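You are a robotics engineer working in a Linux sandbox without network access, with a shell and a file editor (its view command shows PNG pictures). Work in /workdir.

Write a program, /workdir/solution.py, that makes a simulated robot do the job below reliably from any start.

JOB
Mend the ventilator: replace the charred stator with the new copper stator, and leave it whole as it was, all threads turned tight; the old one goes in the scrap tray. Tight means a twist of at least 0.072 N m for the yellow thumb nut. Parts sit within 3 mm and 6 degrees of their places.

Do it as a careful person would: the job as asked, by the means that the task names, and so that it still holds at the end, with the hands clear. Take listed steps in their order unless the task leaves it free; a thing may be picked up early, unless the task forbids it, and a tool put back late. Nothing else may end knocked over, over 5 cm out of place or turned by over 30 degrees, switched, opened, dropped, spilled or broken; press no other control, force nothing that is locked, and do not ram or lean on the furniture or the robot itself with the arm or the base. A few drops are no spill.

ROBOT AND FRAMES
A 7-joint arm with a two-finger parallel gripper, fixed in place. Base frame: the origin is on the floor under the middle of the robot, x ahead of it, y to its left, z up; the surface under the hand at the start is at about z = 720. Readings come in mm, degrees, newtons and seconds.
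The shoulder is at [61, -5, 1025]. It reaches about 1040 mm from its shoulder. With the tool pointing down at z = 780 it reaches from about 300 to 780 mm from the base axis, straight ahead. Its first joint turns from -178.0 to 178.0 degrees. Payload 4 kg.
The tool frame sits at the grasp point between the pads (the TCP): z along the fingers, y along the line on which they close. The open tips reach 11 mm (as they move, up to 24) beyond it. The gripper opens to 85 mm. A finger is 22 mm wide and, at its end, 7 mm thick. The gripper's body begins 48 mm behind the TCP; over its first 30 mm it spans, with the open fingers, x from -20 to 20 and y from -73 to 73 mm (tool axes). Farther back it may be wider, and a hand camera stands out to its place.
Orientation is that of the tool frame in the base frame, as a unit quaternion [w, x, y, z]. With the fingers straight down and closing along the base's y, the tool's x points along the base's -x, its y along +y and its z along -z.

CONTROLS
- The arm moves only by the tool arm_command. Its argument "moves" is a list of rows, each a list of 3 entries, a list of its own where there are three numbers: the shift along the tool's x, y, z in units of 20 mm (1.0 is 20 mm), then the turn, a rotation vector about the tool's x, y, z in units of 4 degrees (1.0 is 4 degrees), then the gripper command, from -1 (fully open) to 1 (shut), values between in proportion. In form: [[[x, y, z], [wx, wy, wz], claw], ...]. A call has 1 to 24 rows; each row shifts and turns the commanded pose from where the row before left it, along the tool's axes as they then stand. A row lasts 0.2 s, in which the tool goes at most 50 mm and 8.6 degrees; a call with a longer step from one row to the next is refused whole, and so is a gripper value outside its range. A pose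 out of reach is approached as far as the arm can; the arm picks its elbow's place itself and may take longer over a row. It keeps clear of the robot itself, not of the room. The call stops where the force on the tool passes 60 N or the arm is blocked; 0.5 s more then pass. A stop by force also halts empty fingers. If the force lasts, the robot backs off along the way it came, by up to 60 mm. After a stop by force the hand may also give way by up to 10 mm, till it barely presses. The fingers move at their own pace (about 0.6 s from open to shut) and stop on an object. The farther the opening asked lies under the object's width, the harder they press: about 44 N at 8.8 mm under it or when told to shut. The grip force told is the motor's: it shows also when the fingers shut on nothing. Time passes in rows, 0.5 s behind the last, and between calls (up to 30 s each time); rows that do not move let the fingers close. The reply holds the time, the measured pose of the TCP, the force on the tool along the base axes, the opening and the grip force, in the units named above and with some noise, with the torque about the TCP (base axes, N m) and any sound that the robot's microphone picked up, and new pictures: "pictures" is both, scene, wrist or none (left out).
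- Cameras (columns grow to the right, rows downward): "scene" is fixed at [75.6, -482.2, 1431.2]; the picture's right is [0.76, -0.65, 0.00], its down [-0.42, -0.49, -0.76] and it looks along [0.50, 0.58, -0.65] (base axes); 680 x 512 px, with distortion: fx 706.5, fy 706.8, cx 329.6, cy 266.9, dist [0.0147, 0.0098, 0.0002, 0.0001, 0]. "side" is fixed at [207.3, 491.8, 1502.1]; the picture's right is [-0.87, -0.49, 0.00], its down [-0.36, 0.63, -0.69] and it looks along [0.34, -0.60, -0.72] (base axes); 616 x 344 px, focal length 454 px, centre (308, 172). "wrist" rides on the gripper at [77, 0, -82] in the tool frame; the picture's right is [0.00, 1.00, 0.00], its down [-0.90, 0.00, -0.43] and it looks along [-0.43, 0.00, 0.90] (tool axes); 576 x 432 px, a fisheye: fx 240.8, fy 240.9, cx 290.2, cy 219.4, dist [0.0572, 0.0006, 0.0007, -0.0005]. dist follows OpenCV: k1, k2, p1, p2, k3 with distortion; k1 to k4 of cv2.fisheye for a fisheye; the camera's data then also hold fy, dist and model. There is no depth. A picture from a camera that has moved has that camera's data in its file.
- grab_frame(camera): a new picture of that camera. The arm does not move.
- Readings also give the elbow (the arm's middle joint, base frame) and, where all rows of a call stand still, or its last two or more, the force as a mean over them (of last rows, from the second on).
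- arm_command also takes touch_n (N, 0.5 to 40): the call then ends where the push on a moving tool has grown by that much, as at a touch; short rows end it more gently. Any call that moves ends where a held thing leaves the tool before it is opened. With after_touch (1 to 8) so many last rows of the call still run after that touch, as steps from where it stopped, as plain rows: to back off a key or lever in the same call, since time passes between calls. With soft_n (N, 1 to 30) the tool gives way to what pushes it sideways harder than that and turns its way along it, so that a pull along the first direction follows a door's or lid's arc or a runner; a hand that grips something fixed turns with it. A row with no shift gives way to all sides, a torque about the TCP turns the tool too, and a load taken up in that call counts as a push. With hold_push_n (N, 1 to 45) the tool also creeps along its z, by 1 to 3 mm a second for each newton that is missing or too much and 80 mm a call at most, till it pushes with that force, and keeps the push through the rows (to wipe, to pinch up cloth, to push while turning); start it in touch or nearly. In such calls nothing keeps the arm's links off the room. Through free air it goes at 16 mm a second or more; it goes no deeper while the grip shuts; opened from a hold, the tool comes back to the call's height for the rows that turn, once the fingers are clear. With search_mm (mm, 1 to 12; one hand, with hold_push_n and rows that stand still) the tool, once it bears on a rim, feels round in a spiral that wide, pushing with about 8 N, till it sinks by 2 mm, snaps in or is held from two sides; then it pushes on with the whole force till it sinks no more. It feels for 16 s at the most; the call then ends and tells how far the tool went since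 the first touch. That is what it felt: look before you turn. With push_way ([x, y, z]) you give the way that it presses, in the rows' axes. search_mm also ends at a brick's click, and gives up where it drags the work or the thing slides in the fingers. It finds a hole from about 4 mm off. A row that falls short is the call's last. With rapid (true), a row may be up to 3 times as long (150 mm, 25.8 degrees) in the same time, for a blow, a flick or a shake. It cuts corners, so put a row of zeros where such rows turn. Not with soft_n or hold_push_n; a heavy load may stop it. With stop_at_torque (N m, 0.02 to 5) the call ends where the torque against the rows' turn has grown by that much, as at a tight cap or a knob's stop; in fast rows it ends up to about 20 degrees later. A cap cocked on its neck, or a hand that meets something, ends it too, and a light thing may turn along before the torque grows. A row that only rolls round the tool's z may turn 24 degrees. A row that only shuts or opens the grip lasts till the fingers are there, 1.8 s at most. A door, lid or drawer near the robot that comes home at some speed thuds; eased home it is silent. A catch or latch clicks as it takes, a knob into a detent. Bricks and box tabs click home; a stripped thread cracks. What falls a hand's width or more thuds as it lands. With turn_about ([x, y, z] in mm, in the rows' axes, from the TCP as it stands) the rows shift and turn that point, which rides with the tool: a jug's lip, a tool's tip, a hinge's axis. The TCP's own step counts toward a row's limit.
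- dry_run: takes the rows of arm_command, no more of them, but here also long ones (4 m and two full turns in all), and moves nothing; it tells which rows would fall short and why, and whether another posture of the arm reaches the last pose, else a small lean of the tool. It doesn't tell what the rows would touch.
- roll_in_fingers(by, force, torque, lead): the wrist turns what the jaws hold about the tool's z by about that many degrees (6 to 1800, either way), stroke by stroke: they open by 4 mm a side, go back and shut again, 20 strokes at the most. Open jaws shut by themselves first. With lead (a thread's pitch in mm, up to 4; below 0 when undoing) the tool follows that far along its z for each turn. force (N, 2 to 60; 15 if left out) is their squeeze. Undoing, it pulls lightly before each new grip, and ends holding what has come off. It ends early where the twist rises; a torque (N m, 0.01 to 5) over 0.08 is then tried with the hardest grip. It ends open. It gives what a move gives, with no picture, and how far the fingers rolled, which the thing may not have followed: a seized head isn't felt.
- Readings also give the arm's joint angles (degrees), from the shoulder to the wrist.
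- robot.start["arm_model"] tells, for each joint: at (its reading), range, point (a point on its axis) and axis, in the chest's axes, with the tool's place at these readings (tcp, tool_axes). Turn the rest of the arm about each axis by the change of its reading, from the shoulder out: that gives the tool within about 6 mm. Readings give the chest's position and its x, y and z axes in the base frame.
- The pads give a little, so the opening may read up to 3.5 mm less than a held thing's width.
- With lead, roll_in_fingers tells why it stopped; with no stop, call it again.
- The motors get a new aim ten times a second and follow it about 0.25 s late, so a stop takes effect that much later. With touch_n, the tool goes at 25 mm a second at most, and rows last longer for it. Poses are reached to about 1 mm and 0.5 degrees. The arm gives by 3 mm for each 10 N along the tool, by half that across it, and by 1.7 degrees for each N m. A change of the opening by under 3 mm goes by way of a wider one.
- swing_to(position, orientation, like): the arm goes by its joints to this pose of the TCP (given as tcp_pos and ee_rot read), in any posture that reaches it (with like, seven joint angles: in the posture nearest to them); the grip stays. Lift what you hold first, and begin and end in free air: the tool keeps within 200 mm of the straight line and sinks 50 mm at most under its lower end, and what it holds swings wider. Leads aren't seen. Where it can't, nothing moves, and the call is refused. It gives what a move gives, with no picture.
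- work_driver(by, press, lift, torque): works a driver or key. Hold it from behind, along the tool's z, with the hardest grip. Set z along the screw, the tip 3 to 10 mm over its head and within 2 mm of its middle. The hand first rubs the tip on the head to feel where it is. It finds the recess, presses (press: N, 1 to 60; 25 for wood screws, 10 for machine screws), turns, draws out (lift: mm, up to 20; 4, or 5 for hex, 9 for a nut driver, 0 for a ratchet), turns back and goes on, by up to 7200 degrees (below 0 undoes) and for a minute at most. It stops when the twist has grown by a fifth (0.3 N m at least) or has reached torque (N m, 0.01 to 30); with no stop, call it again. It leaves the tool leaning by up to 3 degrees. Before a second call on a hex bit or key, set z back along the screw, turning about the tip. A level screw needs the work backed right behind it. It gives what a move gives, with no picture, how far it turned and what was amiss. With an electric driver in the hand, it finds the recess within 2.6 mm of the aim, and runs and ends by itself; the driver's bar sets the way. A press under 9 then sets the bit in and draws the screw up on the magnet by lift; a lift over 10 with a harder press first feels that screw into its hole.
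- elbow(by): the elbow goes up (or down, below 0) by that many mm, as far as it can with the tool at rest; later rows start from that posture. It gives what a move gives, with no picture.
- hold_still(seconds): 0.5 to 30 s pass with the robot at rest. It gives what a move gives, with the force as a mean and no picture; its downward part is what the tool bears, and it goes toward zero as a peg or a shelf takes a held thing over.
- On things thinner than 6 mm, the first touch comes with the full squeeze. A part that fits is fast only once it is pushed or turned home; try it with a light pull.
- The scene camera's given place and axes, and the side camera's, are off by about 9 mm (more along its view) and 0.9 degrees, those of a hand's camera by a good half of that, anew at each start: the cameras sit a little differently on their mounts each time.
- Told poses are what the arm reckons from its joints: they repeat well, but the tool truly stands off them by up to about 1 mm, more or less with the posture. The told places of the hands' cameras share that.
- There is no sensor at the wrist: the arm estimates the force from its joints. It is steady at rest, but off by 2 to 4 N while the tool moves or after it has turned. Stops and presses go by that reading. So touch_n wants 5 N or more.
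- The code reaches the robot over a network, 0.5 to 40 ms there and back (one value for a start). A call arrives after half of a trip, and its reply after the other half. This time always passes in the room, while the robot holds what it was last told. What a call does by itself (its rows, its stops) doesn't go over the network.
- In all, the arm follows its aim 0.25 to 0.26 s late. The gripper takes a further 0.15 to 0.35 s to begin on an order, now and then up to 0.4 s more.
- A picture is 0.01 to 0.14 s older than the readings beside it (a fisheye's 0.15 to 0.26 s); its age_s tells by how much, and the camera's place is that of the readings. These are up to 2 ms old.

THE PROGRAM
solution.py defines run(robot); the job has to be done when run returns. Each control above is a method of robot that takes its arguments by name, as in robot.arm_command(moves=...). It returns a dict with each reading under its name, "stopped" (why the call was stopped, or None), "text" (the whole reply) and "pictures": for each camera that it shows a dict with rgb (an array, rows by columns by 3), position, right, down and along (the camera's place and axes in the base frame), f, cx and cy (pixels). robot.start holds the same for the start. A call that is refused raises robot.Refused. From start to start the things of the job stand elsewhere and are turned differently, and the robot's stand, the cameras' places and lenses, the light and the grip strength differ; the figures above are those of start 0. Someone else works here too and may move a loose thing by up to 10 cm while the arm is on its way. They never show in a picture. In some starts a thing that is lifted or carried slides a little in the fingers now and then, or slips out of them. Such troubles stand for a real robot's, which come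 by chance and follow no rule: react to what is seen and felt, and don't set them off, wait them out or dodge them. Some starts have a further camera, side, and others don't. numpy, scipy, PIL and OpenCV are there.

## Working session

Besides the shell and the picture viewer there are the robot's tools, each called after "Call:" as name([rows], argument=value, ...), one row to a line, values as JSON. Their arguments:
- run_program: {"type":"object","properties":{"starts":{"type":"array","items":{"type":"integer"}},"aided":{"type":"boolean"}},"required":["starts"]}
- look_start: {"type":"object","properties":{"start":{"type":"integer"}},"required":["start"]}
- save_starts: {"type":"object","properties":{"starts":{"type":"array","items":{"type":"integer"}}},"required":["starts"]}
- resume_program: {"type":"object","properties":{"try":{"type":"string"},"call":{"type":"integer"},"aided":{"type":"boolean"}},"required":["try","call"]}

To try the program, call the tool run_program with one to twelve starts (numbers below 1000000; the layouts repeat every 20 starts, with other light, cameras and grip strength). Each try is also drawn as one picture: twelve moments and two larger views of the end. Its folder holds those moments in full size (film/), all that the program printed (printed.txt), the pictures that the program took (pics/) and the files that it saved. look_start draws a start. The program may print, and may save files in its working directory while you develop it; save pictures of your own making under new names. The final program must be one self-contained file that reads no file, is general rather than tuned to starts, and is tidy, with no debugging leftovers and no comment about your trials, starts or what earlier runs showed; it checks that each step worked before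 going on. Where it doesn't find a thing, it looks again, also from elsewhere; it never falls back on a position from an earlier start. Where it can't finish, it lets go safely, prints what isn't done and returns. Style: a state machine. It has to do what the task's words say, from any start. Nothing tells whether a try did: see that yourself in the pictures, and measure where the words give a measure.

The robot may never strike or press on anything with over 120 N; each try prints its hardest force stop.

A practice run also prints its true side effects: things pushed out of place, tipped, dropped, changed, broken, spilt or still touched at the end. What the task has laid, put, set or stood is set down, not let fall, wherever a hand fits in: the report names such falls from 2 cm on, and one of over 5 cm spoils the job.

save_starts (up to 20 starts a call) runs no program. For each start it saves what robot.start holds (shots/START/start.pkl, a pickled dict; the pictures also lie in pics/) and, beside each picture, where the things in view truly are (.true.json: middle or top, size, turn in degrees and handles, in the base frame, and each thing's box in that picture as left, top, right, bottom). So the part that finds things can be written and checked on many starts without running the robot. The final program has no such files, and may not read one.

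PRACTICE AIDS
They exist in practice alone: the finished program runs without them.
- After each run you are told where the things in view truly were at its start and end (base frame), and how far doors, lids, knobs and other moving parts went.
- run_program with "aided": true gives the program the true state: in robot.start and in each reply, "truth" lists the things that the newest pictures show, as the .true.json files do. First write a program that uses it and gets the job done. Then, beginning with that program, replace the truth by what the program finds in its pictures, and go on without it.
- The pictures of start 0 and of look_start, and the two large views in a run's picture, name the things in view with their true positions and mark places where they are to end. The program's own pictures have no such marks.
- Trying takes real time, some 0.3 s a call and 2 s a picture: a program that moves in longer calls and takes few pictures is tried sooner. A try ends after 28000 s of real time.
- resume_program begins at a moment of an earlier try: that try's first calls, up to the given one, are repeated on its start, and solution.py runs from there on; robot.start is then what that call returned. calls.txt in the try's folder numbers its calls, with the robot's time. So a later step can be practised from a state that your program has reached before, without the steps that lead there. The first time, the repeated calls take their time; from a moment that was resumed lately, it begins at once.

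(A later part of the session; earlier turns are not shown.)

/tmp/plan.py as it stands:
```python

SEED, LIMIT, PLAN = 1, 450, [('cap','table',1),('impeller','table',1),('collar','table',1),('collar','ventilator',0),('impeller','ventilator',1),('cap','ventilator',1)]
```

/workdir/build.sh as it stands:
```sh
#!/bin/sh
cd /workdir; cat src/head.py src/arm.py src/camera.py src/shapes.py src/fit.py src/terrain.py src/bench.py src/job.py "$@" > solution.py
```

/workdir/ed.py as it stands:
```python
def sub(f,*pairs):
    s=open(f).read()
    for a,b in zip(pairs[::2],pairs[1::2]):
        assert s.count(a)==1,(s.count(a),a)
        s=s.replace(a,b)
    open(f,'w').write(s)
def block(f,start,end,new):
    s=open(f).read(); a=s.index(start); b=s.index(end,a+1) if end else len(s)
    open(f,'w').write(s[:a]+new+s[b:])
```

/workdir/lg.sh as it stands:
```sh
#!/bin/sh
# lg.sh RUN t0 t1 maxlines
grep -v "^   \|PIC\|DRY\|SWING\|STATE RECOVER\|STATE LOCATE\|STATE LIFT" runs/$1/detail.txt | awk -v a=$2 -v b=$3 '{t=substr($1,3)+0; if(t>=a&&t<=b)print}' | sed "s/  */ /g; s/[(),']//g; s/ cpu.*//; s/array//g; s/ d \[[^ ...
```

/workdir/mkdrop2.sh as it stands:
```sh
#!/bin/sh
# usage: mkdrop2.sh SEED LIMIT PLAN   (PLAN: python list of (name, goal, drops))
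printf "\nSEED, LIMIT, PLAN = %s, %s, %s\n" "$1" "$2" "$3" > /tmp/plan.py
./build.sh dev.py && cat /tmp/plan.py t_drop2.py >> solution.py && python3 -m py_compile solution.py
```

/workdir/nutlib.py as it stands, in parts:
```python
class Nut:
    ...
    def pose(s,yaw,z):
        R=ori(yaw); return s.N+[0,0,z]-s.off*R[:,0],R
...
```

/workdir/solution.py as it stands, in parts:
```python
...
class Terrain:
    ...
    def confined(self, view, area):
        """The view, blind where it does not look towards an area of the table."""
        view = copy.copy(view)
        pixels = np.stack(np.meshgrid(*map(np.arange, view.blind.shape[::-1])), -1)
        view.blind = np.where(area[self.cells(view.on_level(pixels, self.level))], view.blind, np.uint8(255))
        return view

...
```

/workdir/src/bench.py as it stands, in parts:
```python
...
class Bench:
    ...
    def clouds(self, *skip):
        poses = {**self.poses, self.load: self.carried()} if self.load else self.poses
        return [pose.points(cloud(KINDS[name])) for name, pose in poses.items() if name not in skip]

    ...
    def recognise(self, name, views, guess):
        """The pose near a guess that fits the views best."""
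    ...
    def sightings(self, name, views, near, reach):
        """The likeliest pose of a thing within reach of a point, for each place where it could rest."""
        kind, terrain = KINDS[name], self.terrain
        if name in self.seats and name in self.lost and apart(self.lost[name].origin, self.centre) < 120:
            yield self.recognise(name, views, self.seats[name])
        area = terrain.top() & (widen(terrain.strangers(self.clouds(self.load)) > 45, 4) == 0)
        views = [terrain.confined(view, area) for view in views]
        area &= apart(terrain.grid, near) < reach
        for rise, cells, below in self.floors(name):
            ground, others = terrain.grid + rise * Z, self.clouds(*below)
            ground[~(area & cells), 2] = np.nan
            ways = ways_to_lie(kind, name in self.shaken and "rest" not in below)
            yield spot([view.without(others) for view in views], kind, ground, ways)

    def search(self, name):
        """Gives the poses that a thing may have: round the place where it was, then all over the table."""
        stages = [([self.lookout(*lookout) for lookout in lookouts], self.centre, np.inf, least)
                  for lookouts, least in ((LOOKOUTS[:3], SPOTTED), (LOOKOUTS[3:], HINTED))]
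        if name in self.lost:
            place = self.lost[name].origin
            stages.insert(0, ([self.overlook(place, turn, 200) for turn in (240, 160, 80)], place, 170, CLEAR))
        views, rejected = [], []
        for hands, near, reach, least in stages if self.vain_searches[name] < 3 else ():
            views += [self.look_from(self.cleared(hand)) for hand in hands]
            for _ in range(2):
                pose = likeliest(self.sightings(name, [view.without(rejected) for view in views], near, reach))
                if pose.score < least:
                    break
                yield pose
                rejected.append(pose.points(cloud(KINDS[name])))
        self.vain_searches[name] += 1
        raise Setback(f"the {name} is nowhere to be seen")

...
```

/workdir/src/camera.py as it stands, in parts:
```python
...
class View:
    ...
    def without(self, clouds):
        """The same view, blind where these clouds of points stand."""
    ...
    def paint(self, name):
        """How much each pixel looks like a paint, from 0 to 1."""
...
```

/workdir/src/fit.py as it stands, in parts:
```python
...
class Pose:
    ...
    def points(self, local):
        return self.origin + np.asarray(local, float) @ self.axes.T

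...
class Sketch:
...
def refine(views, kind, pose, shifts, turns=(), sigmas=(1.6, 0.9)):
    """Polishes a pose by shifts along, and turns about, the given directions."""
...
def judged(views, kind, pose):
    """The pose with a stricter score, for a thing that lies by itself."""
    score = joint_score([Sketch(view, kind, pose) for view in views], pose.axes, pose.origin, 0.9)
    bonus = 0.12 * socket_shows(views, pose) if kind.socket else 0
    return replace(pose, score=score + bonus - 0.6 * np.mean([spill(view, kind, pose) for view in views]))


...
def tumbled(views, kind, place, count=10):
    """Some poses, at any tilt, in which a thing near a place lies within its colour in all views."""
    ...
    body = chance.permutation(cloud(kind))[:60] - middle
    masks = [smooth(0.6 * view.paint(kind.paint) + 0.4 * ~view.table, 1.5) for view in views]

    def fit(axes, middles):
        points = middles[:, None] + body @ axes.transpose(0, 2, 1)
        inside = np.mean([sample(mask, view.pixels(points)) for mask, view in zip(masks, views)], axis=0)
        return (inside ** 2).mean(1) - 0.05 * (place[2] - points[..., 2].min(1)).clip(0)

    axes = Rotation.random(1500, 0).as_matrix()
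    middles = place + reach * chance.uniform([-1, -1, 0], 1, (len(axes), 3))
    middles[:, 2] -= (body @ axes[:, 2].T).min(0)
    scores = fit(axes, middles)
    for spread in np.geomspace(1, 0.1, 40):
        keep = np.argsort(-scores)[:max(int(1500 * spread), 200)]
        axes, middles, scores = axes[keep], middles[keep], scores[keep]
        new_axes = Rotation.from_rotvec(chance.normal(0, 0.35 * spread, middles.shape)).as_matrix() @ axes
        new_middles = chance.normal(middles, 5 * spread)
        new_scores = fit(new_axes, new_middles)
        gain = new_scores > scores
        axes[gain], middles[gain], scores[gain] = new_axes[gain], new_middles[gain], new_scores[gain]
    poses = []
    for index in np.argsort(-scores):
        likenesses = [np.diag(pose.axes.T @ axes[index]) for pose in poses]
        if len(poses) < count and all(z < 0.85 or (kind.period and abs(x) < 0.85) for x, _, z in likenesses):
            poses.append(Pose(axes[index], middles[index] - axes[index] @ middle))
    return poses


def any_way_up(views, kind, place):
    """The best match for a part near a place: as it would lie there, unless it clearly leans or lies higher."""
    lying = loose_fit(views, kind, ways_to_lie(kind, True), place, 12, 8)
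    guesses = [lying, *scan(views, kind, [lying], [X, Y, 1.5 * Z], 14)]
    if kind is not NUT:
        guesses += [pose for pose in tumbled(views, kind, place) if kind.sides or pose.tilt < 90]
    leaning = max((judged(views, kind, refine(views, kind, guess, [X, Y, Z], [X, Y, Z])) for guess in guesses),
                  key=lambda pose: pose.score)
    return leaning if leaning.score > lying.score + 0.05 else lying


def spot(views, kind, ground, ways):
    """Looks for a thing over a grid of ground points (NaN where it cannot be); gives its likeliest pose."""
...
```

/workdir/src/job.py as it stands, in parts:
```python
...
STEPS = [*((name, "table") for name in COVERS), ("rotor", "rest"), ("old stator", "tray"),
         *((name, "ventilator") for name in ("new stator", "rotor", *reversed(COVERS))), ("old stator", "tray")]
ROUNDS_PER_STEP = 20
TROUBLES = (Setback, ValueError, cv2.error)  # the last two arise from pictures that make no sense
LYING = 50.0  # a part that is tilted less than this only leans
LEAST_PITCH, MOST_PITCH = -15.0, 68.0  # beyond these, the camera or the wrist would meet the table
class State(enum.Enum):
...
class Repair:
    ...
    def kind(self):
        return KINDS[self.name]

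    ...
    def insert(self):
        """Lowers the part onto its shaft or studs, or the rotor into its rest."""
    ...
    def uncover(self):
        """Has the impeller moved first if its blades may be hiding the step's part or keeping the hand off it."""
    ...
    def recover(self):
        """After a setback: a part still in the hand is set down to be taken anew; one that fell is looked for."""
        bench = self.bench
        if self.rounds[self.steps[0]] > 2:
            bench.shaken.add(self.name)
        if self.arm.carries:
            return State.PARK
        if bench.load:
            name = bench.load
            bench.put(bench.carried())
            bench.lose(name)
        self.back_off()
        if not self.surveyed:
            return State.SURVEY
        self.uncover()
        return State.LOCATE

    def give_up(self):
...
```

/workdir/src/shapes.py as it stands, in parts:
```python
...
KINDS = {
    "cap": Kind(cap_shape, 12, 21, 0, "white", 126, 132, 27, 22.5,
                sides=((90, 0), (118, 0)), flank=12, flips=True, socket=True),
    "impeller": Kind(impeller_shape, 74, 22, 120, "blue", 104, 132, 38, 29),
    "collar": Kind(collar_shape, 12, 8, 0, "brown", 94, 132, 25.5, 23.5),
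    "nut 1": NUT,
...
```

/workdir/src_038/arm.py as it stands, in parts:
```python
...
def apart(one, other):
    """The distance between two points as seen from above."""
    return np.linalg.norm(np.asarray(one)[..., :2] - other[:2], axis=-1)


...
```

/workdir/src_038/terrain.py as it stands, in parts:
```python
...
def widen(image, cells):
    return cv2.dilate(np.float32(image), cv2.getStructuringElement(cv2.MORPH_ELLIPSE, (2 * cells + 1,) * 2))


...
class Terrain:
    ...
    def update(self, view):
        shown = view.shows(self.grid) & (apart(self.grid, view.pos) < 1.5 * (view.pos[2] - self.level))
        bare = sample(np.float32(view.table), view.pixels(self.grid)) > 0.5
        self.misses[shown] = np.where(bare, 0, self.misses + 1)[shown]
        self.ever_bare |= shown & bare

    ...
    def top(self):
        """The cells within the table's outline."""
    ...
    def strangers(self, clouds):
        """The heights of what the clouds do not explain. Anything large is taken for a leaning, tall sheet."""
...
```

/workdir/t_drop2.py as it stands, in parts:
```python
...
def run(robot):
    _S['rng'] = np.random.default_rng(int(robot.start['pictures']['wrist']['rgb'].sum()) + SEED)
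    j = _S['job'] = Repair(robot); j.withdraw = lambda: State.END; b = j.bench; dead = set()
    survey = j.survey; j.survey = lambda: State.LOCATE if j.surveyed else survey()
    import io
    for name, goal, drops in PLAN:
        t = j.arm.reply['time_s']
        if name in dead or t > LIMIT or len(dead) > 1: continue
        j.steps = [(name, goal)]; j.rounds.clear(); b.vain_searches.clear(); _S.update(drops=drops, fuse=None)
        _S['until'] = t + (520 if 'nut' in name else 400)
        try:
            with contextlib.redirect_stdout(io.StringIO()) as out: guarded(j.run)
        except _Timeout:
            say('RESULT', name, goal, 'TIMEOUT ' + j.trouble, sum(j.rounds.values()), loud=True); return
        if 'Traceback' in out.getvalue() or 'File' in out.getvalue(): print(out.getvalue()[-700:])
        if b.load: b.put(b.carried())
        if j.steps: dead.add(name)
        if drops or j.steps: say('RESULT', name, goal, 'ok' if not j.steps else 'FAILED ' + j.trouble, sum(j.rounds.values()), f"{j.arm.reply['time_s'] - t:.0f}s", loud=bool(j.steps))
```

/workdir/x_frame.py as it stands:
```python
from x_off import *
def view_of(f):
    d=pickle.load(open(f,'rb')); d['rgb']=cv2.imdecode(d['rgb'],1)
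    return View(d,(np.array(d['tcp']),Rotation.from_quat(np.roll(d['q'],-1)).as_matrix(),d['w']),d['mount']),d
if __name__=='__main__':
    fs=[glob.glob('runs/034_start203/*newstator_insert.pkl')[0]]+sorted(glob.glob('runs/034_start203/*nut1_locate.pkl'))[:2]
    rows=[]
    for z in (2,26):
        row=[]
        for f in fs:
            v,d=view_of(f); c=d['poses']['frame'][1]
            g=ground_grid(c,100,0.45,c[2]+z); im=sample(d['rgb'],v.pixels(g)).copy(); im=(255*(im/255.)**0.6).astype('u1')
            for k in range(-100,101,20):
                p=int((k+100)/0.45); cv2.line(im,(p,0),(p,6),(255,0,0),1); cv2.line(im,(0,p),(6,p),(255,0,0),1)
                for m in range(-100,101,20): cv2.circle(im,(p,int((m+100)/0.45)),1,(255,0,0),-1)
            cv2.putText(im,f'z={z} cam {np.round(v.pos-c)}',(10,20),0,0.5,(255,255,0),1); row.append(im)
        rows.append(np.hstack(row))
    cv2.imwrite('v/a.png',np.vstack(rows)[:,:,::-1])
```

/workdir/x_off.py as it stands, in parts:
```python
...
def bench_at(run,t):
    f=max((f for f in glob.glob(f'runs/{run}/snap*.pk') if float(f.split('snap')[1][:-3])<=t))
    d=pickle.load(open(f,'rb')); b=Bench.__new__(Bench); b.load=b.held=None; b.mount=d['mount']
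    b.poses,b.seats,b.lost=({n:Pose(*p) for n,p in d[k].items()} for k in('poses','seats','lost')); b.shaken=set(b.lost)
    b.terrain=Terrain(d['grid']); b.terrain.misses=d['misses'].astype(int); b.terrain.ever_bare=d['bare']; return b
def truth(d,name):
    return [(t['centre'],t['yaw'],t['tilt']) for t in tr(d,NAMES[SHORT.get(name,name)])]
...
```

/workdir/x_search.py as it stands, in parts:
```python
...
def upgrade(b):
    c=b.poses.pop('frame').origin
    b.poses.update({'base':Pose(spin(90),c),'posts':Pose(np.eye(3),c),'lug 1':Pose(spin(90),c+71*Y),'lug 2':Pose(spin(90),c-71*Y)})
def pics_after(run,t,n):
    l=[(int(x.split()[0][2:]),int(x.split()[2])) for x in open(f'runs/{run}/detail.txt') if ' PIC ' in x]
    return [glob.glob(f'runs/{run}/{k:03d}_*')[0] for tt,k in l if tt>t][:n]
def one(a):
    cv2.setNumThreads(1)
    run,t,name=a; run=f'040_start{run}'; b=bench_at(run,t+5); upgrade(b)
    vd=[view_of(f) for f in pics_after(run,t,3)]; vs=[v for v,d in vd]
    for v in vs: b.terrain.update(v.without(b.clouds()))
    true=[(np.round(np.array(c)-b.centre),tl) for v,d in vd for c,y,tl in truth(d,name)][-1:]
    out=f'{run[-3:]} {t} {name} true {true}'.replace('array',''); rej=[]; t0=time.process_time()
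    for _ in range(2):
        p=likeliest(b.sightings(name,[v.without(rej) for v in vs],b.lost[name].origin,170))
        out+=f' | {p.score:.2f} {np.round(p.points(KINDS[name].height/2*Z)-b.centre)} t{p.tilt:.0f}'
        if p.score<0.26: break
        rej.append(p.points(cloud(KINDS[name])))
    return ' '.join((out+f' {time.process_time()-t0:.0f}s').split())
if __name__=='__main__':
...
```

Call:
run_program(starts=[403,409,411,406], aided=true)

```text
start 403: the program ran to its end; ended at 476 s after 248 calls; force stops 0; side effects: none; picture: runs/041_start403/film.png
truly, at the start (base frame, mm): copper stator middle [568.0, 369.0, 739.0], turned 47.0 degrees; small rotor middle [500.0, 115.0, 799.0], turned -90.0 degrees; bearing bridge middle [500.0, 115.0, 801.0], turned -90.0 degrees; blue impeller middle [500.0, 104.0, 835.0], turned -90.0 degrees; yellow thumb nut middle [477.0, 138.0, 799.0], turned -90.0 degrees; white nose cap middle [500.0, 115.0, 857.0], turned -90.0 degrees; charred stator middle [500.0, 115.0, 777.0], turned -90.0 degrees; scrap top [640.0, -115.0, 724.0], turned -90.0 degrees; rotor rest middle [620.0, 245.0, 731.0], turned -90.0 degrees; ventilator leaflet middle [814.0, 115.0, 853.0], turned -90.0 degrees
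truly, at the end (base frame, mm): copper stator middle [568.0, 369.0, 739.0], turned 47.0 degrees; small rotor middle [500.0, 115.0, 799.0], turned -90.0 degrees; bearing bridge middle [500.0, 115.0, 801.0], turned -90.0 degrees; blue impeller middle [500.0, 104.0, 835.0], turned -90.0 degrees; yellow thumb nut middle [523.0, 92.0, 799.0], turned -90.0 degrees; yellow thumb nut middle [477.0, 138.0, 799.0], turned -90.0 degrees; white nose cap middle [500.0, 115.0, 857.0], turned -86.0 degrees; charred stator middle [500.0, 115.0, 777.0], turned -90.0 degrees; scrap top [640.0, -115.0, 724.0], turned -90.0 degrees; rotor rest middle [620.0, 245.0, 731.0], turned -90.0 degrees; ventilator leaflet middle [814.0, 115.0, 853.0], turned -90.0 degrees; scrap tray middle [640.0, -115.0, 734.0], turned -90.0 degrees

start 409: the program ran to its end; ended at 623 s after 284 calls; force stops 0; side effects: none; picture: runs/041_start409/film.png
truly, at the start (base frame, mm): copper stator middle [490.0, 120.0, 739.0], turned 109.0 degrees; small rotor middle [450.0, -35.0, 799.0], turned -90.0 degrees; bearing bridge middle [450.0, -35.0, 801.0], turned -90.0 degrees; brown oil collar middle [450.0, -35.0, 818.0], turned -90.0 degrees; blue impeller middle [450.0, -46.0, 835.0], turned -90.0 degrees; yellow thumb nut middle [473.0, -58.0, 799.0], turned -90.0 degrees; yellow thumb nut middle [427.0, -12.0, 799.0], turned -90.0 degrees; white nose cap middle [450.0, -35.0, 857.0], turned -90.0 degrees; charred stator middle [450.0, -35.0, 777.0], turned -90.0 degrees; scrap top [590.0, -265.0, 724.0], turned -90.0 degrees; scrap tray middle [590.0, -265.0, 734.0], turned -90.0 degrees
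truly, at the end (base frame, mm): copper stator middle [490.0, 120.0, 739.0], turned 109.0 degrees; small rotor middle [450.0, -35.0, 799.0], turned -91.0 degrees; bearing bridge middle [450.0, -35.0, 801.0], turned -90.0 degrees; brown oil collar middle [450.0, -35.0, 818.0], turned -176.0 degrees; blue impeller middle [440.0, -39.0, 861.0], turned -100.0 degrees; yellow thumb nut middle [473.0, -58.0, 799.0], turned -90.0 degrees; yellow thumb nut middle [427.0, -12.0, 799.0], turned -90.0 degrees; white nose cap middle [571.0, -126.0, 730.0], turned -102.0 degrees; charred stator middle [450.0, -35.0, 777.0], turned -90.0 degrees; scrap top [590.0, -265.0, 724.0], turned -90.0 degrees
t=623 RESULT impeller ventilator FAILED the impeller is nowhere to be seen 20 268s

start 411: the program ran to its end; ended at 532 s after 248 calls; force stops 0; side effects: none; picture: runs/041_start411/film.png
truly, at the start (base frame, mm): copper stator middle [557.0, 272.0, 739.0], turned 91.0 degrees; small rotor middle [450.0, -35.0, 799.0], turned -90.0 degrees; bearing bridge middle [450.0, -35.0, 801.0], turned -90.0 degrees; brown oil collar middle [450.0, -35.0, 818.0], turned -90.0 degrees; blue impeller middle [450.0, -46.0, 835.0], turned -90.0 degrees; yellow thumb nut middle [473.0, -58.0, 799.0], turned -90.0 degrees; yellow thumb nut middle [427.0, -12.0, 799.0], turned -90.0 degrees; white nose cap middle [450.0, -35.0, 857.0], turned -90.0 degrees; charred stator middle [450.0, -35.0, 777.0], turned -90.0 degrees; scrap top [590.0, -265.0, 724.0], turned -90.0 degrees; scrap tray middle [590.0, -265.0, 734.0], turned -90.0 degrees
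truly, at the end (base frame, mm): copper stator middle [557.0, 272.0, 739.0], turned 91.0 degrees; small rotor middle [450.0, -35.0, 799.0], turned -90.0 degrees; bearing bridge middle [450.0, -35.0, 801.0], turned -90.0 degrees; brown oil collar middle [450.0, -35.0, 818.0], turned -80.0 degrees; blue impeller middle [450.0, -46.0, 835.0], turned -90.0 degrees; yellow thumb nut middle [473.0, -58.0, 799.0], turned -90.0 degrees; yellow thumb nut middle [427.0, -12.0, 799.0], turned -90.0 degrees; white nose cap middle [570.0, -126.0, 730.0], turned -100.0 degrees; charred stator middle [450.0, -35.0, 777.0], turned -90.0 degrees; scrap top [590.0, -265.0, 724.0], turned -90.0 degrees; rotor rest middle [570.0, 95.0, 731.0], turned -90.0 degrees; ventilator leaflet middle [764.0, -35.0, 853.0], turned -90.0 degrees; scrap tray middle [590.0, -265.0, 734.0], turned -90.0 degrees

start 406: the program ran to its end; ended at 522 s after 241 calls; force stops 0; side effects: none; picture: runs/041_start406/film.png
truly, at the start (base frame, mm): copper stator middle [714.0, 184.0, 739.0], turned -114.0 degrees; small rotor middle [450.0, -85.0, 799.0], turned -90.0 degrees; bearing bridge middle [450.0, -85.0, 801.0], turned -90.0 degrees; blue impeller middle [450.0, -96.0, 835.0], turned -90.0 degrees; yellow thumb nut middle [427.0, -62.0, 799.0], turned -90.0 degrees; white nose cap middle [450.0, -85.0, 857.0], turned -90.0 degrees; charred stator middle [450.0, -85.0, 777.0], turned -90.0 degrees; scrap top [590.0, -315.0, 724.0], turned -90.0 degrees; scrap tray middle [590.0, -315.0, 734.0], turned -90.0 degrees
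truly, at the end (base frame, mm): copper stator middle [714.0, 184.0, 739.0], turned -114.0 degrees; small rotor middle [450.0, -85.0, 799.0], turned -90.0 degrees; bearing bridge middle [450.0, -85.0, 801.0], turned -90.0 degrees; blue impeller middle [450.0, -96.0, 835.0], turned -90.0 degrees; yellow thumb nut middle [473.0, -108.0, 799.0], turned -90.0 degrees; white nose cap middle [571.0, -176.0, 730.0], turned -85.0 degrees; charred stator middle [450.0, -85.0, 777.0], turned -90.0 degrees; scrap top [590.0, -315.0, 724.0], turned -90.0 degrees; rotor rest middle [570.0, 45.0, 731.0], turned -90.0 degrees; ventilator leaflet middle [764.0, -85.0, 853.0], turned -90.0 degrees; scrap tray middle [590.0, -315.0, 734.0], turned -90.0 degrees
```

```bash
cd /workdir; for s in 403 409 411 406; do echo == $s; grep -h "RESULT\|DROPPED\|INSPECT\|SETBACK" runs/041_start$s/detail.txt | sed "s/  */ /g; s/[(),']//g; s/array//g" | cut -c1-140 | head -34; done
```

```text
== 403
t=79 DROPPED cap table [120.4 -90.4 49.9] [[ 104.9 -112.8 10.2] 0]
t=79 SETBACK PARK [cap table] dropped at [120.4 -90.4 49.9]
t=121 INSPECT cap True 0.64 [605.1 2.5 730.3] yaw 0 tilt 0 ERR [ 0.1 0.5 -0.2] 0.0 cpu 25.5
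t=168 RESULT cap table ok 3 168s
t=186 DROPPED impeller table [ -51. -209.7 58.4] [[ -56.1 -218.8 11.2] 0]
t=186 SETBACK PARK [impeller table] dropped at [ -51. -209.7 58.4]
t=227 INSPECT impeller True 0.54 [448.8 -94.6 730.8] yaw -1 tilt 0 ERR [-0.7 0.2 -0.2] 0.0 cpu 11.0
t=260 RESULT impeller table ok 3 93s
t=277 DROPPED collar table [ -1.5 89.9 161.8] [[-0.1 0.2 98.2] 0]
t=277 SETBACK PARK [collar table] dropped at [ -1.5 89.9 161.8]
t=317 RESULT collar table ok 3 56s
t=358 DROPPED impeller ventilator [ 0.1 0. 181.6] [[ -1.1 -9.8 115.2] 0]
t=358 SETBACK INSERT [impeller ventilator] dropped at [ 0.1 0. 181.6]
t=405 RESULT impeller ventilator ok 3 66s
t=423 DROPPED cap ventilator [ -0. 0. 170.9] [[ -0.1 0.2 138.2] 0]
t=423 SETBACK INSERT [cap ventilator] dropped at [ -0. 0. 170.9]
t=476 RESULT cap ventilator ok 3 72s
== 409
t=68 SETBACK LIFT [cap table] it slipped out of the fingers at [ 0.4 -0.2 171.9]
t=104 DROPPED cap table [118.8 -90.2 45.7] [[119.7 -89.4 10.4] 0]
t=104 SETBACK PARK [cap table] dropped at [118.8 -90.2 45.7]
t=147 INSPECT cap True 0.65 [ 570.3 -122.9 730.1] yaw 0 tilt 0 ERR [ 0.3 1.1 -0.4] 0.0 cpu 18.8
t=187 RESULT cap table ok 5 187s
t=205 DROPPED impeller table [-21.8 -90.6 175.1] [[ -0.3 -11.4 115.4] 0]
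t=205 SETBACK PARK [impeller table] dropped at [-21.8 -90.6 175.1]
t=247 RESULT impeller table ok 3 60s
t=264 DROPPED collar table [ 31.1 -142.1 162.4] [[ 47.7 -100.4 4.4] 0]
t=264 SETBACK PARK [collar table] dropped at [ 31.1 -142.1 162.4]
t=302 INSPECT collar True 0.52 [ 498.3 -134.5 723.6] yaw 0 tilt 0 ERR [ 0.3 0.5 -0.4] 0.0 cpu 8.0
t=331 RESULT collar table ok 3 84s
t=374 DROPPED impeller ventilator [ -0.3 -0.2 180.2] [[-10.3 -4.4 141.4] 53]
t=374 SETBACK INSERT [impeller ventilator] dropped at [ -0.3 -0.2 180.2]
t=430 SETBACK LOCATE [impeller ventilator] the impeller is nowhere to be seen at [ 109.8 -150.6 250.3]
t=503 SETBACK LOCATE [impeller ventilator] the impeller is nowhere to be seen at [ 109.3 -151.2 250.1]
t=576 SETBACK LOCATE [impeller ventilator] the impeller is nowhere to be seen at [ 109.3 -151.4 249.4]
t=593 SETBACK LOCATE [impeller ventilator] the impeller is nowhere to be seen at [ 108.4 -151.4 294.1]
t=595 SETBACK LOCATE [impeller ventilator] the impeller is nowhere to be seen at [ 109. -151. 339.2]
t=597 SETBACK LOCATE [impeller ventilator] the impeller is nowhere to be seen at [ 108.7 -151.1 385. ]
t=598 SETBACK LOCATE [impeller ventilator] the impeller is nowhere to be seen at [ 108.6 -151.2 428.8]
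t=600 SETBACK LOCATE [impeller ventilator] the impeller is nowhere to be seen at [ 109.2 -151.6 474.3]
t=603 SETBACK LOCATE [impeller ventilator] the impeller is nowhere to be seen at [ 106.2 -151.1 491.3]
t=605 SETBACK LOCATE [impeller ventilator] the impeller is nowhere to be seen at [ 106.4 -151. 491.1]
t=607 SETBACK LOCATE [impeller ventilator] the impeller is nowhere to be seen at [ 106.4 -151. 491.1]
t=609 SETBACK LOCATE [impeller ventilator] the impeller is nowhere to be seen at [ 106.4 -151. 491.1]
t=611 SETBACK LOCATE [impeller ventilator] the impeller is nowhere to be seen at [ 106.4 -151. 491.1]
t=613 SETBACK LOCATE [impeller ventilator] the impeller is nowhere to be seen at [ 106.4 -151. 491.1]
t=615 SETBACK LOCATE [impeller ventilator] the impeller is nowhere to be seen at [ 106.4 -151. 491.1]
t=617 SETBACK LOCATE [impeller ventilator] the impeller is nowhere to be seen at [ 106.4 -151. 491.1]
t=619 SETBACK LOCATE [impeller ventilator] the impeller is nowhere to be seen at [ 106.4 -151. 491.1]
t=621 SETBACK LOCATE [impeller ventilator] the impeller is nowhere to be seen at [ 106.4 -151. 491.1]
t=623 RESULT impeller ventilator FAILED the impeller is nowhere to be seen 20 268s
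== 411
t=73 DROPPED cap table [119.5 -90.3 50.3] [[118.1 -91.9 10.3] 0]
t=73 SETBACK PARK [cap table] dropped at [119.5 -90.3 50.3]
t=116 INSPECT cap True 0.64 [ 566.2 -127. 730.2] yaw 0 tilt 0 ERR [-0.8 0. -0.3] 0.0 cpu 27.1
t=164 RESULT cap table ok 3 164s
t=185 DROPPED impeller table [-30.7 210.3 56.2] [[-25.9 201.1 11.3] 0]
t=185 SETBACK PARK [impeller table] dropped at [-30.7 210.3 56.2]
t=225 INSPECT impeller True 0.50 [418. 175.6 730.7] yaw 56 tilt 0 ERR [-0.3 -0.1 -0.3] -0.2 cpu 11.5
t=258 RESULT impeller table ok 3 93s
t=278 DROPPED collar table [ 0.6 -150.2 42. ] [[ 11.1 -145.9 4.3] 0]
t=278 SETBACK PARK [collar table] dropped at [ 0.6 -150.2 42. ]
t=316 INSPECT collar True 0.53 [ 459.5 -181.1 723.7] yaw 0 tilt 0 ERR [-0.5 -0.1 -0.3] 0.0 cpu 6.6
t=344 RESULT collar table ok 3 86s
t=384 DROPPED impeller ventilator [ -4.4 29.4 177.3] [[-9.9 93.1 22.3] 16]
t=384 SETBACK INSERT [impeller ventilator] dropped at [ -4.4 29.4 177.3]
t=424 INSPECT impeller True 0.55 [435.1 67.6 738.8] yaw 46 tilt 16 TRUE tilt 16 c [439.0 58.0 742.0] cpu 14.7
t=484 INSPECT impeller True 0.49 [420.3 172.5 730.7] yaw 79 tilt 0 ERR [-0.6 -0.5 -0.3] 0.2 cpu 17.5
t=532 RESULT impeller ventilator ok 4 166s
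== 406
t=67 DROPPED cap table [119.4 -90.9 46. ] [[120.5 -91.8 10.6] 0]
t=67 SETBACK PARK [cap table] dropped at [119.4 -90.9 46. ]
t=110 INSPECT cap True 0.64 [ 571.2 -178.8 729.9] yaw 0 tilt 0 ERR [ 0.2 -0.8 -0.6] 0.0 cpu 25.8
t=157 RESULT cap table ok 3 157s
t=174 DROPPED impeller table [-21.9 149.4 178.5] [[-91.5 41.2 11.6] 0]
t=174 SETBACK PARK [impeller table] dropped at [-21.9 149.4 178.5]
t=214 INSPECT impeller True 0.51 [355.2 -36.1 730.4] yaw 51 tilt 0 ERR [ 0.2 -1. -0.6] -0.5 cpu 15.2
t=252 RESULT impeller table ok 3 95s
t=271 DROPPED collar table [ -0.1 -149.1 43.1] [[ 3.5 -143.8 4.6] 0]
t=271 SETBACK PARK [collar table] dropped at [ -0.1 -149.1 43.1]
t=309 INSPECT collar True 0.52 [ 454.5 -231.1 723.4] yaw 0 tilt 0 ERR [ 0.5 -1.1 -0.6] 0.0 cpu 7.9
t=338 RESULT collar table ok 3 86s
t=378 DROPPED impeller ventilator [-11.5 85. 175.4] [[ -6.5 117.2 14.6] 5]
t=378 SETBACK INSERT [impeller ventilator] dropped at [-11.5 85. 175.4]
t=419 INSPECT impeller True 0.52 [436.9 37.8 731.8] yaw 76 tilt 5 ERR [ 1. -1.5 -1.6] -0.7 cpu 16.8
t=478 INSPECT impeller True 0.50 [419.6 122.6 730.4] yaw 94 tilt 0 ERR [ 1.2 -1.1 -0.6] 0.4 cpu 13.9
t=522 RESULT impeller ventilator ok 4 162s
```

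```bash
cd /workdir && ./lg.sh 041_start409 370 432 20; grep PIC runs/041_start409/detail.txt | awk '{t=substr($1,3)+0; if(t>372&&t<432)print}' | tr '\n' ' '; cat x_sheet.py | head -20; ls runs/041_start409/pics | tail -30 | tr '\n' ' '
```

```text
t=374 DROPPED impeller ventilator [ -0.3 -0.2 180.2] [[-10.3 -4.4 141.4] 53]
t=374 SETBACK INSERT [impeller ventilator] dropped at [ -0.3 -0.2 180.2]
t=391 SEE impeller spindle 0.10 [450.3 -34.6 853.5] yaw 43.3 tilt 0 TRUE tilt 53 c [440.0 -39.0 861.0]
t=409 SEE impeller spindle 0.08 [450.3 -34.6 837.7] yaw 47.0 tilt 0 TRUE tilt 53 c [440.0 -39.0 861.0]
t=430 SEE impeller spindle 0.07 [450.3 -34.6 851. ] yaw 44.1 tilt 0 TRUE tilt 53 c [440.0 -39.0 861.0]
t=430 SETBACK LOCATE [impeller ventilator] the impeller is nowhere to be seen at [ 109.8 -150.6 250.3]

t=382 PIC 41 impeller_locate t=387 PIC 42 impeller_locate t=391 PIC 43 impeller_locate t=399 PIC 44 impeller_locate t=404 PIC 45 impeller_locate t=409 PIC 46 impeller_locate t=422 PIC 47 impeller_locate t=426 PIC 48 impeller_locate t=430 PIC 49 impeller_locate import glob,cv2,numpy as np,os,sys
run,a,b=sys.argv[1],int(sys.argv[2]),int(sys.argv[3]); w=int(sys.argv[4]) if len(sys.argv)>4 else 256
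fs=sorted(glob.glob(f'runs/{run}/pics/*_wrist.png'))
print(len(fs)); ims=[]; cols=1536//w
for i,f in list(enumerate(fs))[a:b]:
    im=cv2.resize(cv2.imread(f),(w,w*3//4),interpolation=cv2.INTER_AREA)
    cv2.putText(im,f"{i}:"+os.path.basename(f)[:3],(3,14),0,0.5,(0,255,255),1); ims.append(im)
while len(ims)%cols: ims.append(ims[0]*0)
cv2.imwrite('v/sheet.png',np.vstack([np.hstack(ims[i:i+cols]) for i in range(0,len(ims),cols)]))
258_wrist.json 258_wrist.png 261_wrist.json 261_wrist.png 263_wrist.json 263_wrist.png 265_wrist.json 265_wrist.png 268_wrist.json 268_wrist.png 270_wrist.json 270_wrist.png 274_wrist.json 274_wrist.png 277_wrist.json 277_wrist.png 279_wrist.json 279_wrist.png 281_wrist.json 281_wrist.png 283_wrist.json 283_wrist.png 285_wrist.json 285_wrist.png 288_wrist.json 288_wrist.png 290_wrist.json 290_wrist.png 292_wrist.json 292_wrist.png 
```

```bash
cd /workdir && python3 x_sheet.py 041_start409 41 44 500
```

```text
69
```

View /workdir/v/sheet.png

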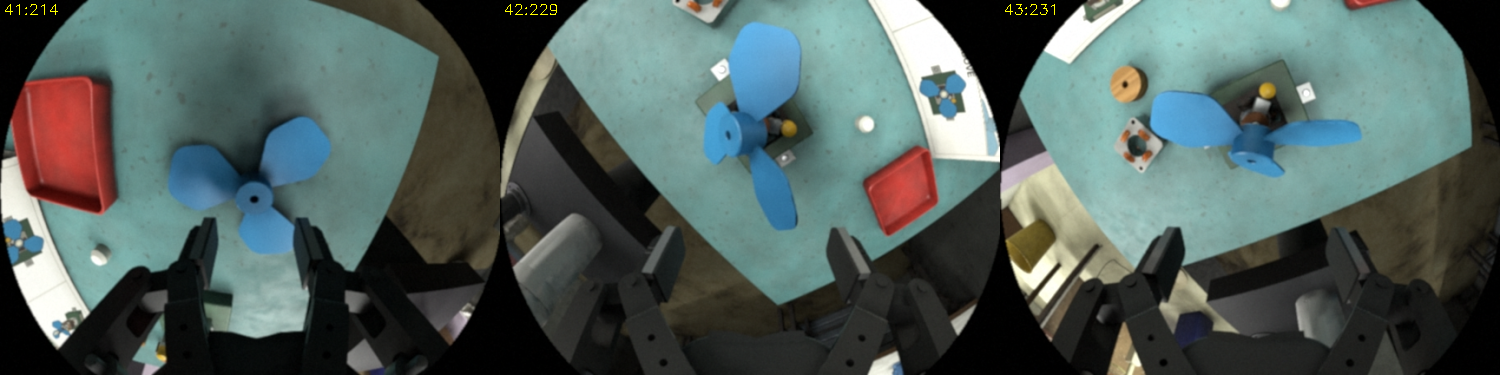

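```bash
cd /workdir && cat > /tmp/e.py <<'E'
import sys; sys.path.insert(0,'/workdir')
from ed import *
sub('src/bench.py','''        if name in self.seats and name in self.lost and apart(self.lost[name].origin, self.centre) < 120:
            yield self.recognise(name, views, self.seats[name])
        area = terrain.top() & (widen(terrain.strangers(self.clouds(self.load)) > 45, 4) == 0)
''','''        over_seat = name in self.seats and name in self.lost and apart(self.lost[name].origin, self.centre) < 120
        if over_seat:
            yield self.recognise(name, views, self.seats[name])
        area = terrain.top() & (widen(terrain.strangers(self.clouds(self.load)) > 45, 4) == 0)
''')
sub('src/bench.py','''            yield spot([view.without(others) for view in views], kind, ground, ways)
''','''            yield spot([view.without(others) for view in views], kind, ground, ways)
        if over_seat and len(views) == 3:  # it may have caught on the tip of its shaft or stud
            yield any_way_up(views, kind, self.seats[name].origin + (kind.entry - kind.seat - kind.radius / 2) * Z)
''')
sub('src/bench.py','''in stages if self.vain_searches[name] < 3 else ():''','''in stages:''')
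sub('src/job.py','''        self.uncover()
        return State.LOCATE
''','''        self.uncover()
        return State.GIVE_UP if SEARCHES in bench.vain_searches.values() else State.LOCATE
''')
sub('src/job.py','''ROUNDS_PER_STEP = 20
''','''ROUNDS_PER_STEP, SEARCHES = 20, 3
''')
sub('src/job.py','LYING = 50.0','LYING = 60.0')
E
python3 /tmp/e.py && ./build.sh && cat > /tmp/x.py <<'E'
import sys; sys.path.insert(0,'/workdir')
from x_search import *
def one(a):
    cv2.setNumThreads(1)
    run,t,name=a; b=bench_at(run,t+5)
    if 'frame' in b.poses: upgrade(b)
    vd=[view_of(f) for f in pics_after(run,t,3)]; vs=[v for v,d in vd]
    for v in vs: b.terrain.update(v.without(b.clouds()))
    true=[(np.round(np.array(c)-b.centre),tl) for v,d in vd for c,y,tl in truth(d,name)][-1:]
    out=f'{run[-3:]} {t} {name} true {true}'.replace('array',''); t0=time.process_time()
    for p in b.sightings(name,vs,b.lost[name].origin,170):
        out+=f' | {p.score:.2f} {np.round(p.points(KINDS[name].height/2*Z)-b.centre)} t{p.tilt:.0f}'
    return ' '.join((out+f' {time.process_time()-t0:.0f}s').split())
print('\n'.join(mp.Pool(2).map(one,[('041_start409',374,'impeller'),('040_start403',506,'cap'),('040_start403',270,'collar'),('040_start411',158,'impeller'),('040_start401',579,'cap')],1)))
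E
grep -h "DROPPED impeller" runs/040_start*/detail.txt | grep "5[0-9])" ; timeout 500 python3 /tmp/x.py
```

```text
409 374 impeller true [(([-10., -4., 141.]), 53)] | 0.10 [ 0. 0. 145.] t0 | 0.00 [-500. -500. -693.] t0 | 0.00 [-500. -500. -693.] t0 | 0.00 [-500. -500. -693.] t0 | 0.00 [-500. -500. -693.] t0 | 0.01 [ 3. 14. 106.] t0 20s
403 506 cap true [(([ -4., 1., 139.]), 22)] | 0.31 [ 0. 0. 149.] t0 | 0.01 [-55. 67. 11.] t90 | 0.10 [ 38. -46. 29.] t90 | 0.00 [-500. -500. -694.] t0 | 0.00 [-500. -500. -694.] t0 | 0.18 [ -4. 2. 124.] t90 | 0.70 [ -5. 1. 139.] t22 48s
403 270 collar true [(([ 70., -82., 4.]), 0)] | 0.00 [ 0. 0. 90.] t0 | 0.67 [ 69. -82. 4.] t0 | 0.54 [ 67. -78. 22.] t0 | 0.06 [ 7. -13. 73.] t0 | 0.06 [ 91. -182. 8.] t0 | 0.00 [-500. -500. -710.] t0 | 0.05 [ 8. -6. 130.] t0 9s
411 158 impeller true [(([31., 88., 23.]), 17)] | 0.39 [26. 95. 11.] t0 | 0.08 [ 4. 55. 29.] t0 | 0.00 [-500. -500. -693.] t0 | 0.00 [-500. -500. -693.] t0 4s
401 579 cap true [(([-12., -99., 10.]), 0)] | 0.08 [ 0. 0. 130.] t0 | 0.73 [-12. -99. 10.] t0 | 0.15 [ 38. -47. 29.] t90 | 0.00 [-500. -500. -694.] t0 | 0.16 [61. 0. 15.] t90 | 0.14 [-22. -17. 124.] t90 | 0.11 [ 20. -12. 110.] t91 49s
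```

```bash
cd /workdir && cat > /tmp/x.py <<'E'
import sys; sys.path.insert(0,'/workdir')
from x_search import *
run,t,name='041_start409',374,'impeller'
b=bench_at(run,t+5); print(b.lost[name].origin-b.centre, list(b.poses))
fs=pics_after(run,t,4); print(fs)
vd=[view_of(f) for f in fs[:3]]; vs=[v for v,d in vd]; kind=KINDS[name]
place=b.seats[name].origin + (kind.entry - kind.seat - kind.radius / 2) * Z
for p in tumbled(vs,kind,place):
    q=judged(vs,kind,refine(vs,kind,p,[X,Y,Z],[X,Y,Z]))
    print(np.round(p.points(11*Z)-b.centre),round(p.tilt),'->',np.round(q.points(11*Z)-b.centre),round(q.tilt),round(q.score,2))
ims=[]
for v,d in vd:
    im=d['rgb'].copy(); im[...,0]=255*v.paint('blue'); ims.append(im)
cv2.imwrite('v/a.png',np.hstack(ims)[:,:,::-1])
E
timeout 500 python3 /tmp/x.py
```

```text
[ -0.1  -0.4 143.3] ['base', 'posts', 'rotor', 'lug 1', 'lug 2', 'tray', 'rest', 'new stator', 'cap', 'collar']
['runs/041_start409/041_impeller_locate.pkl', 'runs/041_start409/042_impeller_locate.pkl', 'runs/041_start409/043_impeller_locate.pkl', 'runs/041_start409/044_impeller_locate.pkl']
[ -3.   4. 158.] 86 -> [ -6.   6. 153.] 80 -0.01
[ -1.   1. 151.] 84 -> [ -4.   1. 144.] 79 0.05
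[ 11.  17. 146.] 82 -> [ 11.  16. 146.] 83 -0.0
[  1.  -4. 151.] 95 -> [ -2.  -4. 151.] 95 -0.03
[  1. -12. 155.] 95 -> [ -0.  -9. 147.] 97 -0.02
[  8.  26. 149.] 78 -> [  9.  20. 134.] 83 -0.01
[ 18.  23. 149.] 80 -> [ 19.  21. 143.] 77 -0.03
[ -3.  -7. 147.] 91 -> [ -5.   5. 124.] 98 -0.01
[ 20.  23. 141.] 102 -> [ 20.  22. 144.] 97 0.05
[ -7.  18. 144.] 77 -> [-14.   8. 129.] 75 -0.02
```

```bash
cd /workdir && sed -i 's|kind.radius / 2) \* Z|0.8 * kind.radius) * Z|' /tmp/x.py && timeout 500 python3 /tmp/x.py
```

```text
[ -0.1  -0.4 143.3] ['base', 'posts', 'rotor', 'lug 1', 'lug 2', 'tray', 'rest', 'new stator', 'cap', 'collar']
['runs/041_start409/041_impeller_locate.pkl', 'runs/041_start409/042_impeller_locate.pkl', 'runs/041_start409/043_impeller_locate.pkl', 'runs/041_start409/044_impeller_locate.pkl']
[ -5.   6. 129.] 86 -> [ -5.   7. 125.] 86 -0.04
[-11. -11. 129.] 84 -> [ -7.   5. 113.] 84 -0.05
[ 11.  25. 122.] 83 -> [ 13.  27. 125.] 83 -0.03
[ -3. -15. 136.] 93 -> [ -6. -17. 133.] 97 -0.02
[  6.  22. 122.] 109 -> [  6.  22. 113.] 110 -0.0
[  0.  15. 132.] 106 -> [  0.  17. 132.] 101 0.02
[  6.  27. 125.] 71 -> [ 14.  39. 113.] 67 -0.0
[ -9.   4. 127.] 127 -> [ -4.   3. 132.] 127 0.47
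[ 12.  17. 138.] 100 -> [ 12.  25. 121.] 94 -0.05
[ -5.  14. 131.] 107 -> [ -5.  20. 120.] 110 -0.0
```

```bash
cd /workdir && cat > /tmp/e.py <<'E'
import sys; sys.path.insert(0,'/workdir')
from ed import *
sub('src/fit.py','''    axes = Rotation.random(1500, 0).as_matrix()
''','''    axes = Rotation.random(15000, 0).as_matrix()
    axes = axes[axes[:, 2, 2] > (-1 if kind.sides else 0.4)][:1500]
''')
sub('src/fit.py','''        scores = fit(axes, middles)''','''X''') if 0 else None
sub('src/fit.py','''        gain = new_scores > scores
''','''        gain = (new_scores > scores) & (new_axes[:, 2, 2] > least_upright)
''')
sub('src/fit.py','''    axes = Rotation.random(15000, 0).as_matrix()
    axes = axes[axes[:, 2, 2] > (-1 if kind.sides else 0.4)][:1500]
''','''    axes, least_upright = Rotation.random(9000, 0).as_matrix(), -1 if kind.sides else 0.45
    axes = axes[axes[:, 2, 2] > least_upright][:1500]
''')
sub('src/fit.py','''        guesses += [pose for pose in tumbled(views, kind, place) if kind.sides or pose.tilt < 90]
''','''        guesses += tumbled(views, kind, place)
''')
sub('src/bench.py','''        if over_seat:
            yield self.recognise(name, views, self.seats[name])
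''','''        if over_seat:
            yield self.recognise(name, views, self.seats[name])
''')
sub('src/bench.py','''        views = [terrain.confined(view, area) for view in views]
''','''        confined = [terrain.confined(view, area) for view in views]
''')
sub('src/bench.py','''            yield spot([view.without(others) for view in views], kind, ground, ways)
''','''            yield spot([view.without(others) for view in confined], kind, ground, ways)
''')
sub('src/bench.py','(kind.entry - kind.seat - kind.radius / 2) * Z','(kind.entry - kind.seat - 0.8 * kind.radius) * Z')
E
python3 /tmp/e.py && ./build.sh && timeout 500 python3 /tmp/x.py; awk 'length>120' solution.py
```

```text
[ -0.1  -0.4 143.3] ['base', 'posts', 'rotor', 'lug 1', 'lug 2', 'tray', 'rest', 'new stator', 'cap', 'collar']
['runs/041_start409/041_impeller_locate.pkl', 'runs/041_start409/042_impeller_locate.pkl', 'runs/041_start409/043_impeller_locate.pkl', 'runs/041_start409/044_impeller_locate.pkl']
[ -3.   8. 138.] 63 -> [ -8.   6. 135.] 53 0.52
[ -6.   5. 132.] 51 -> [ -8.   6. 135.] 53 0.52
[ -9.   2. 142.] 61 -> [ -8.   6. 134.] 53 0.51
[-13.   4. 137.] 57 -> [ -8.   5. 136.] 53 0.52
[ 30.  33. 143.] 62 -> [ 26.  25. 150.] 62 -0.01
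[ -2.  16. 133.] 63 -> [ -8.   6. 135.] 53 0.52
[-10.  11. 119.] 54 -> [-10.  16. 115.] 54 -0.03
[ -2.  10. 129.] 61 -> [ -5.   2. 130.] 60 0.02
[-18.  12. 113.] 31 -> [ -8.   5. 136.] 53 0.52
[ 17.  32. 156.] 63 -> [ 15.  34. 154.] 66 -0.01
```

```bash
cd /workdir && grep -h "DROPPED" runs/0[23]*_start*/detail.txt runs/04*_start*/detail.txt 2>/dev/null | sed "s/  */ /g; s/[(),']//g; s/array//g" | awk '{n=$3; if($4 ~ /^[12]$|stator/) n=$3"_"$4; t=$NF; gsub(/]/,"",t); c[n]=c[n]" "t} END{for(k in c) print k":"c[k]}'
```

```text
rotor: 163.4 161.5 164.4
new_stator: 74.5 58.2
cap: 122.1 123.7 124.2 131.9 118 157 0 0 0 0 0 22 0 13 0 90 0 0 0 0 0
bridge: 135.6 82.3
nut_1: 124.2 140.5
impeller: 126.1 0 0 0 0 0 18 0 54 0 15 18 18 17 0 0 0 5 0 53 0 16
nut_2: 149.4
collar: 121.8 0 0 180 180 180 0 0 0 0 0 0 0 0 0 0 0 0
```

```bash
cd /workdir && cat > /tmp/e.py <<'E'
import sys; sys.path.insert(0,'/workdir')
from ed import *
sub('t_drop2.py','''    for name, goal, drops in PLAN:
''','''    plan = PLAN
    if isinstance(plan, int):
        w = np.array([{'bridge': 3, 'rotor': 2, 'old stator': 2, 'new stator': 3, 'nut 1': 1, 'nut 2': 1}.get(n, 0.4) for n, g in STEPS[:-1]])
        hit = _S['rng'].choice(len(w), plan, replace=False, p=w / w.sum())
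        plan = [(n, g, int(i in hit)) for i, (n, g) in enumerate(STEPS)]
    for name, goal, drops in plan:
''')
sub('t_drop2.py','len(dead) > 1','len(dead) > 0')
E
python3 /tmp/e.py; ./mkdrop2.sh 1 1650 4
```

```text
(no output)
```

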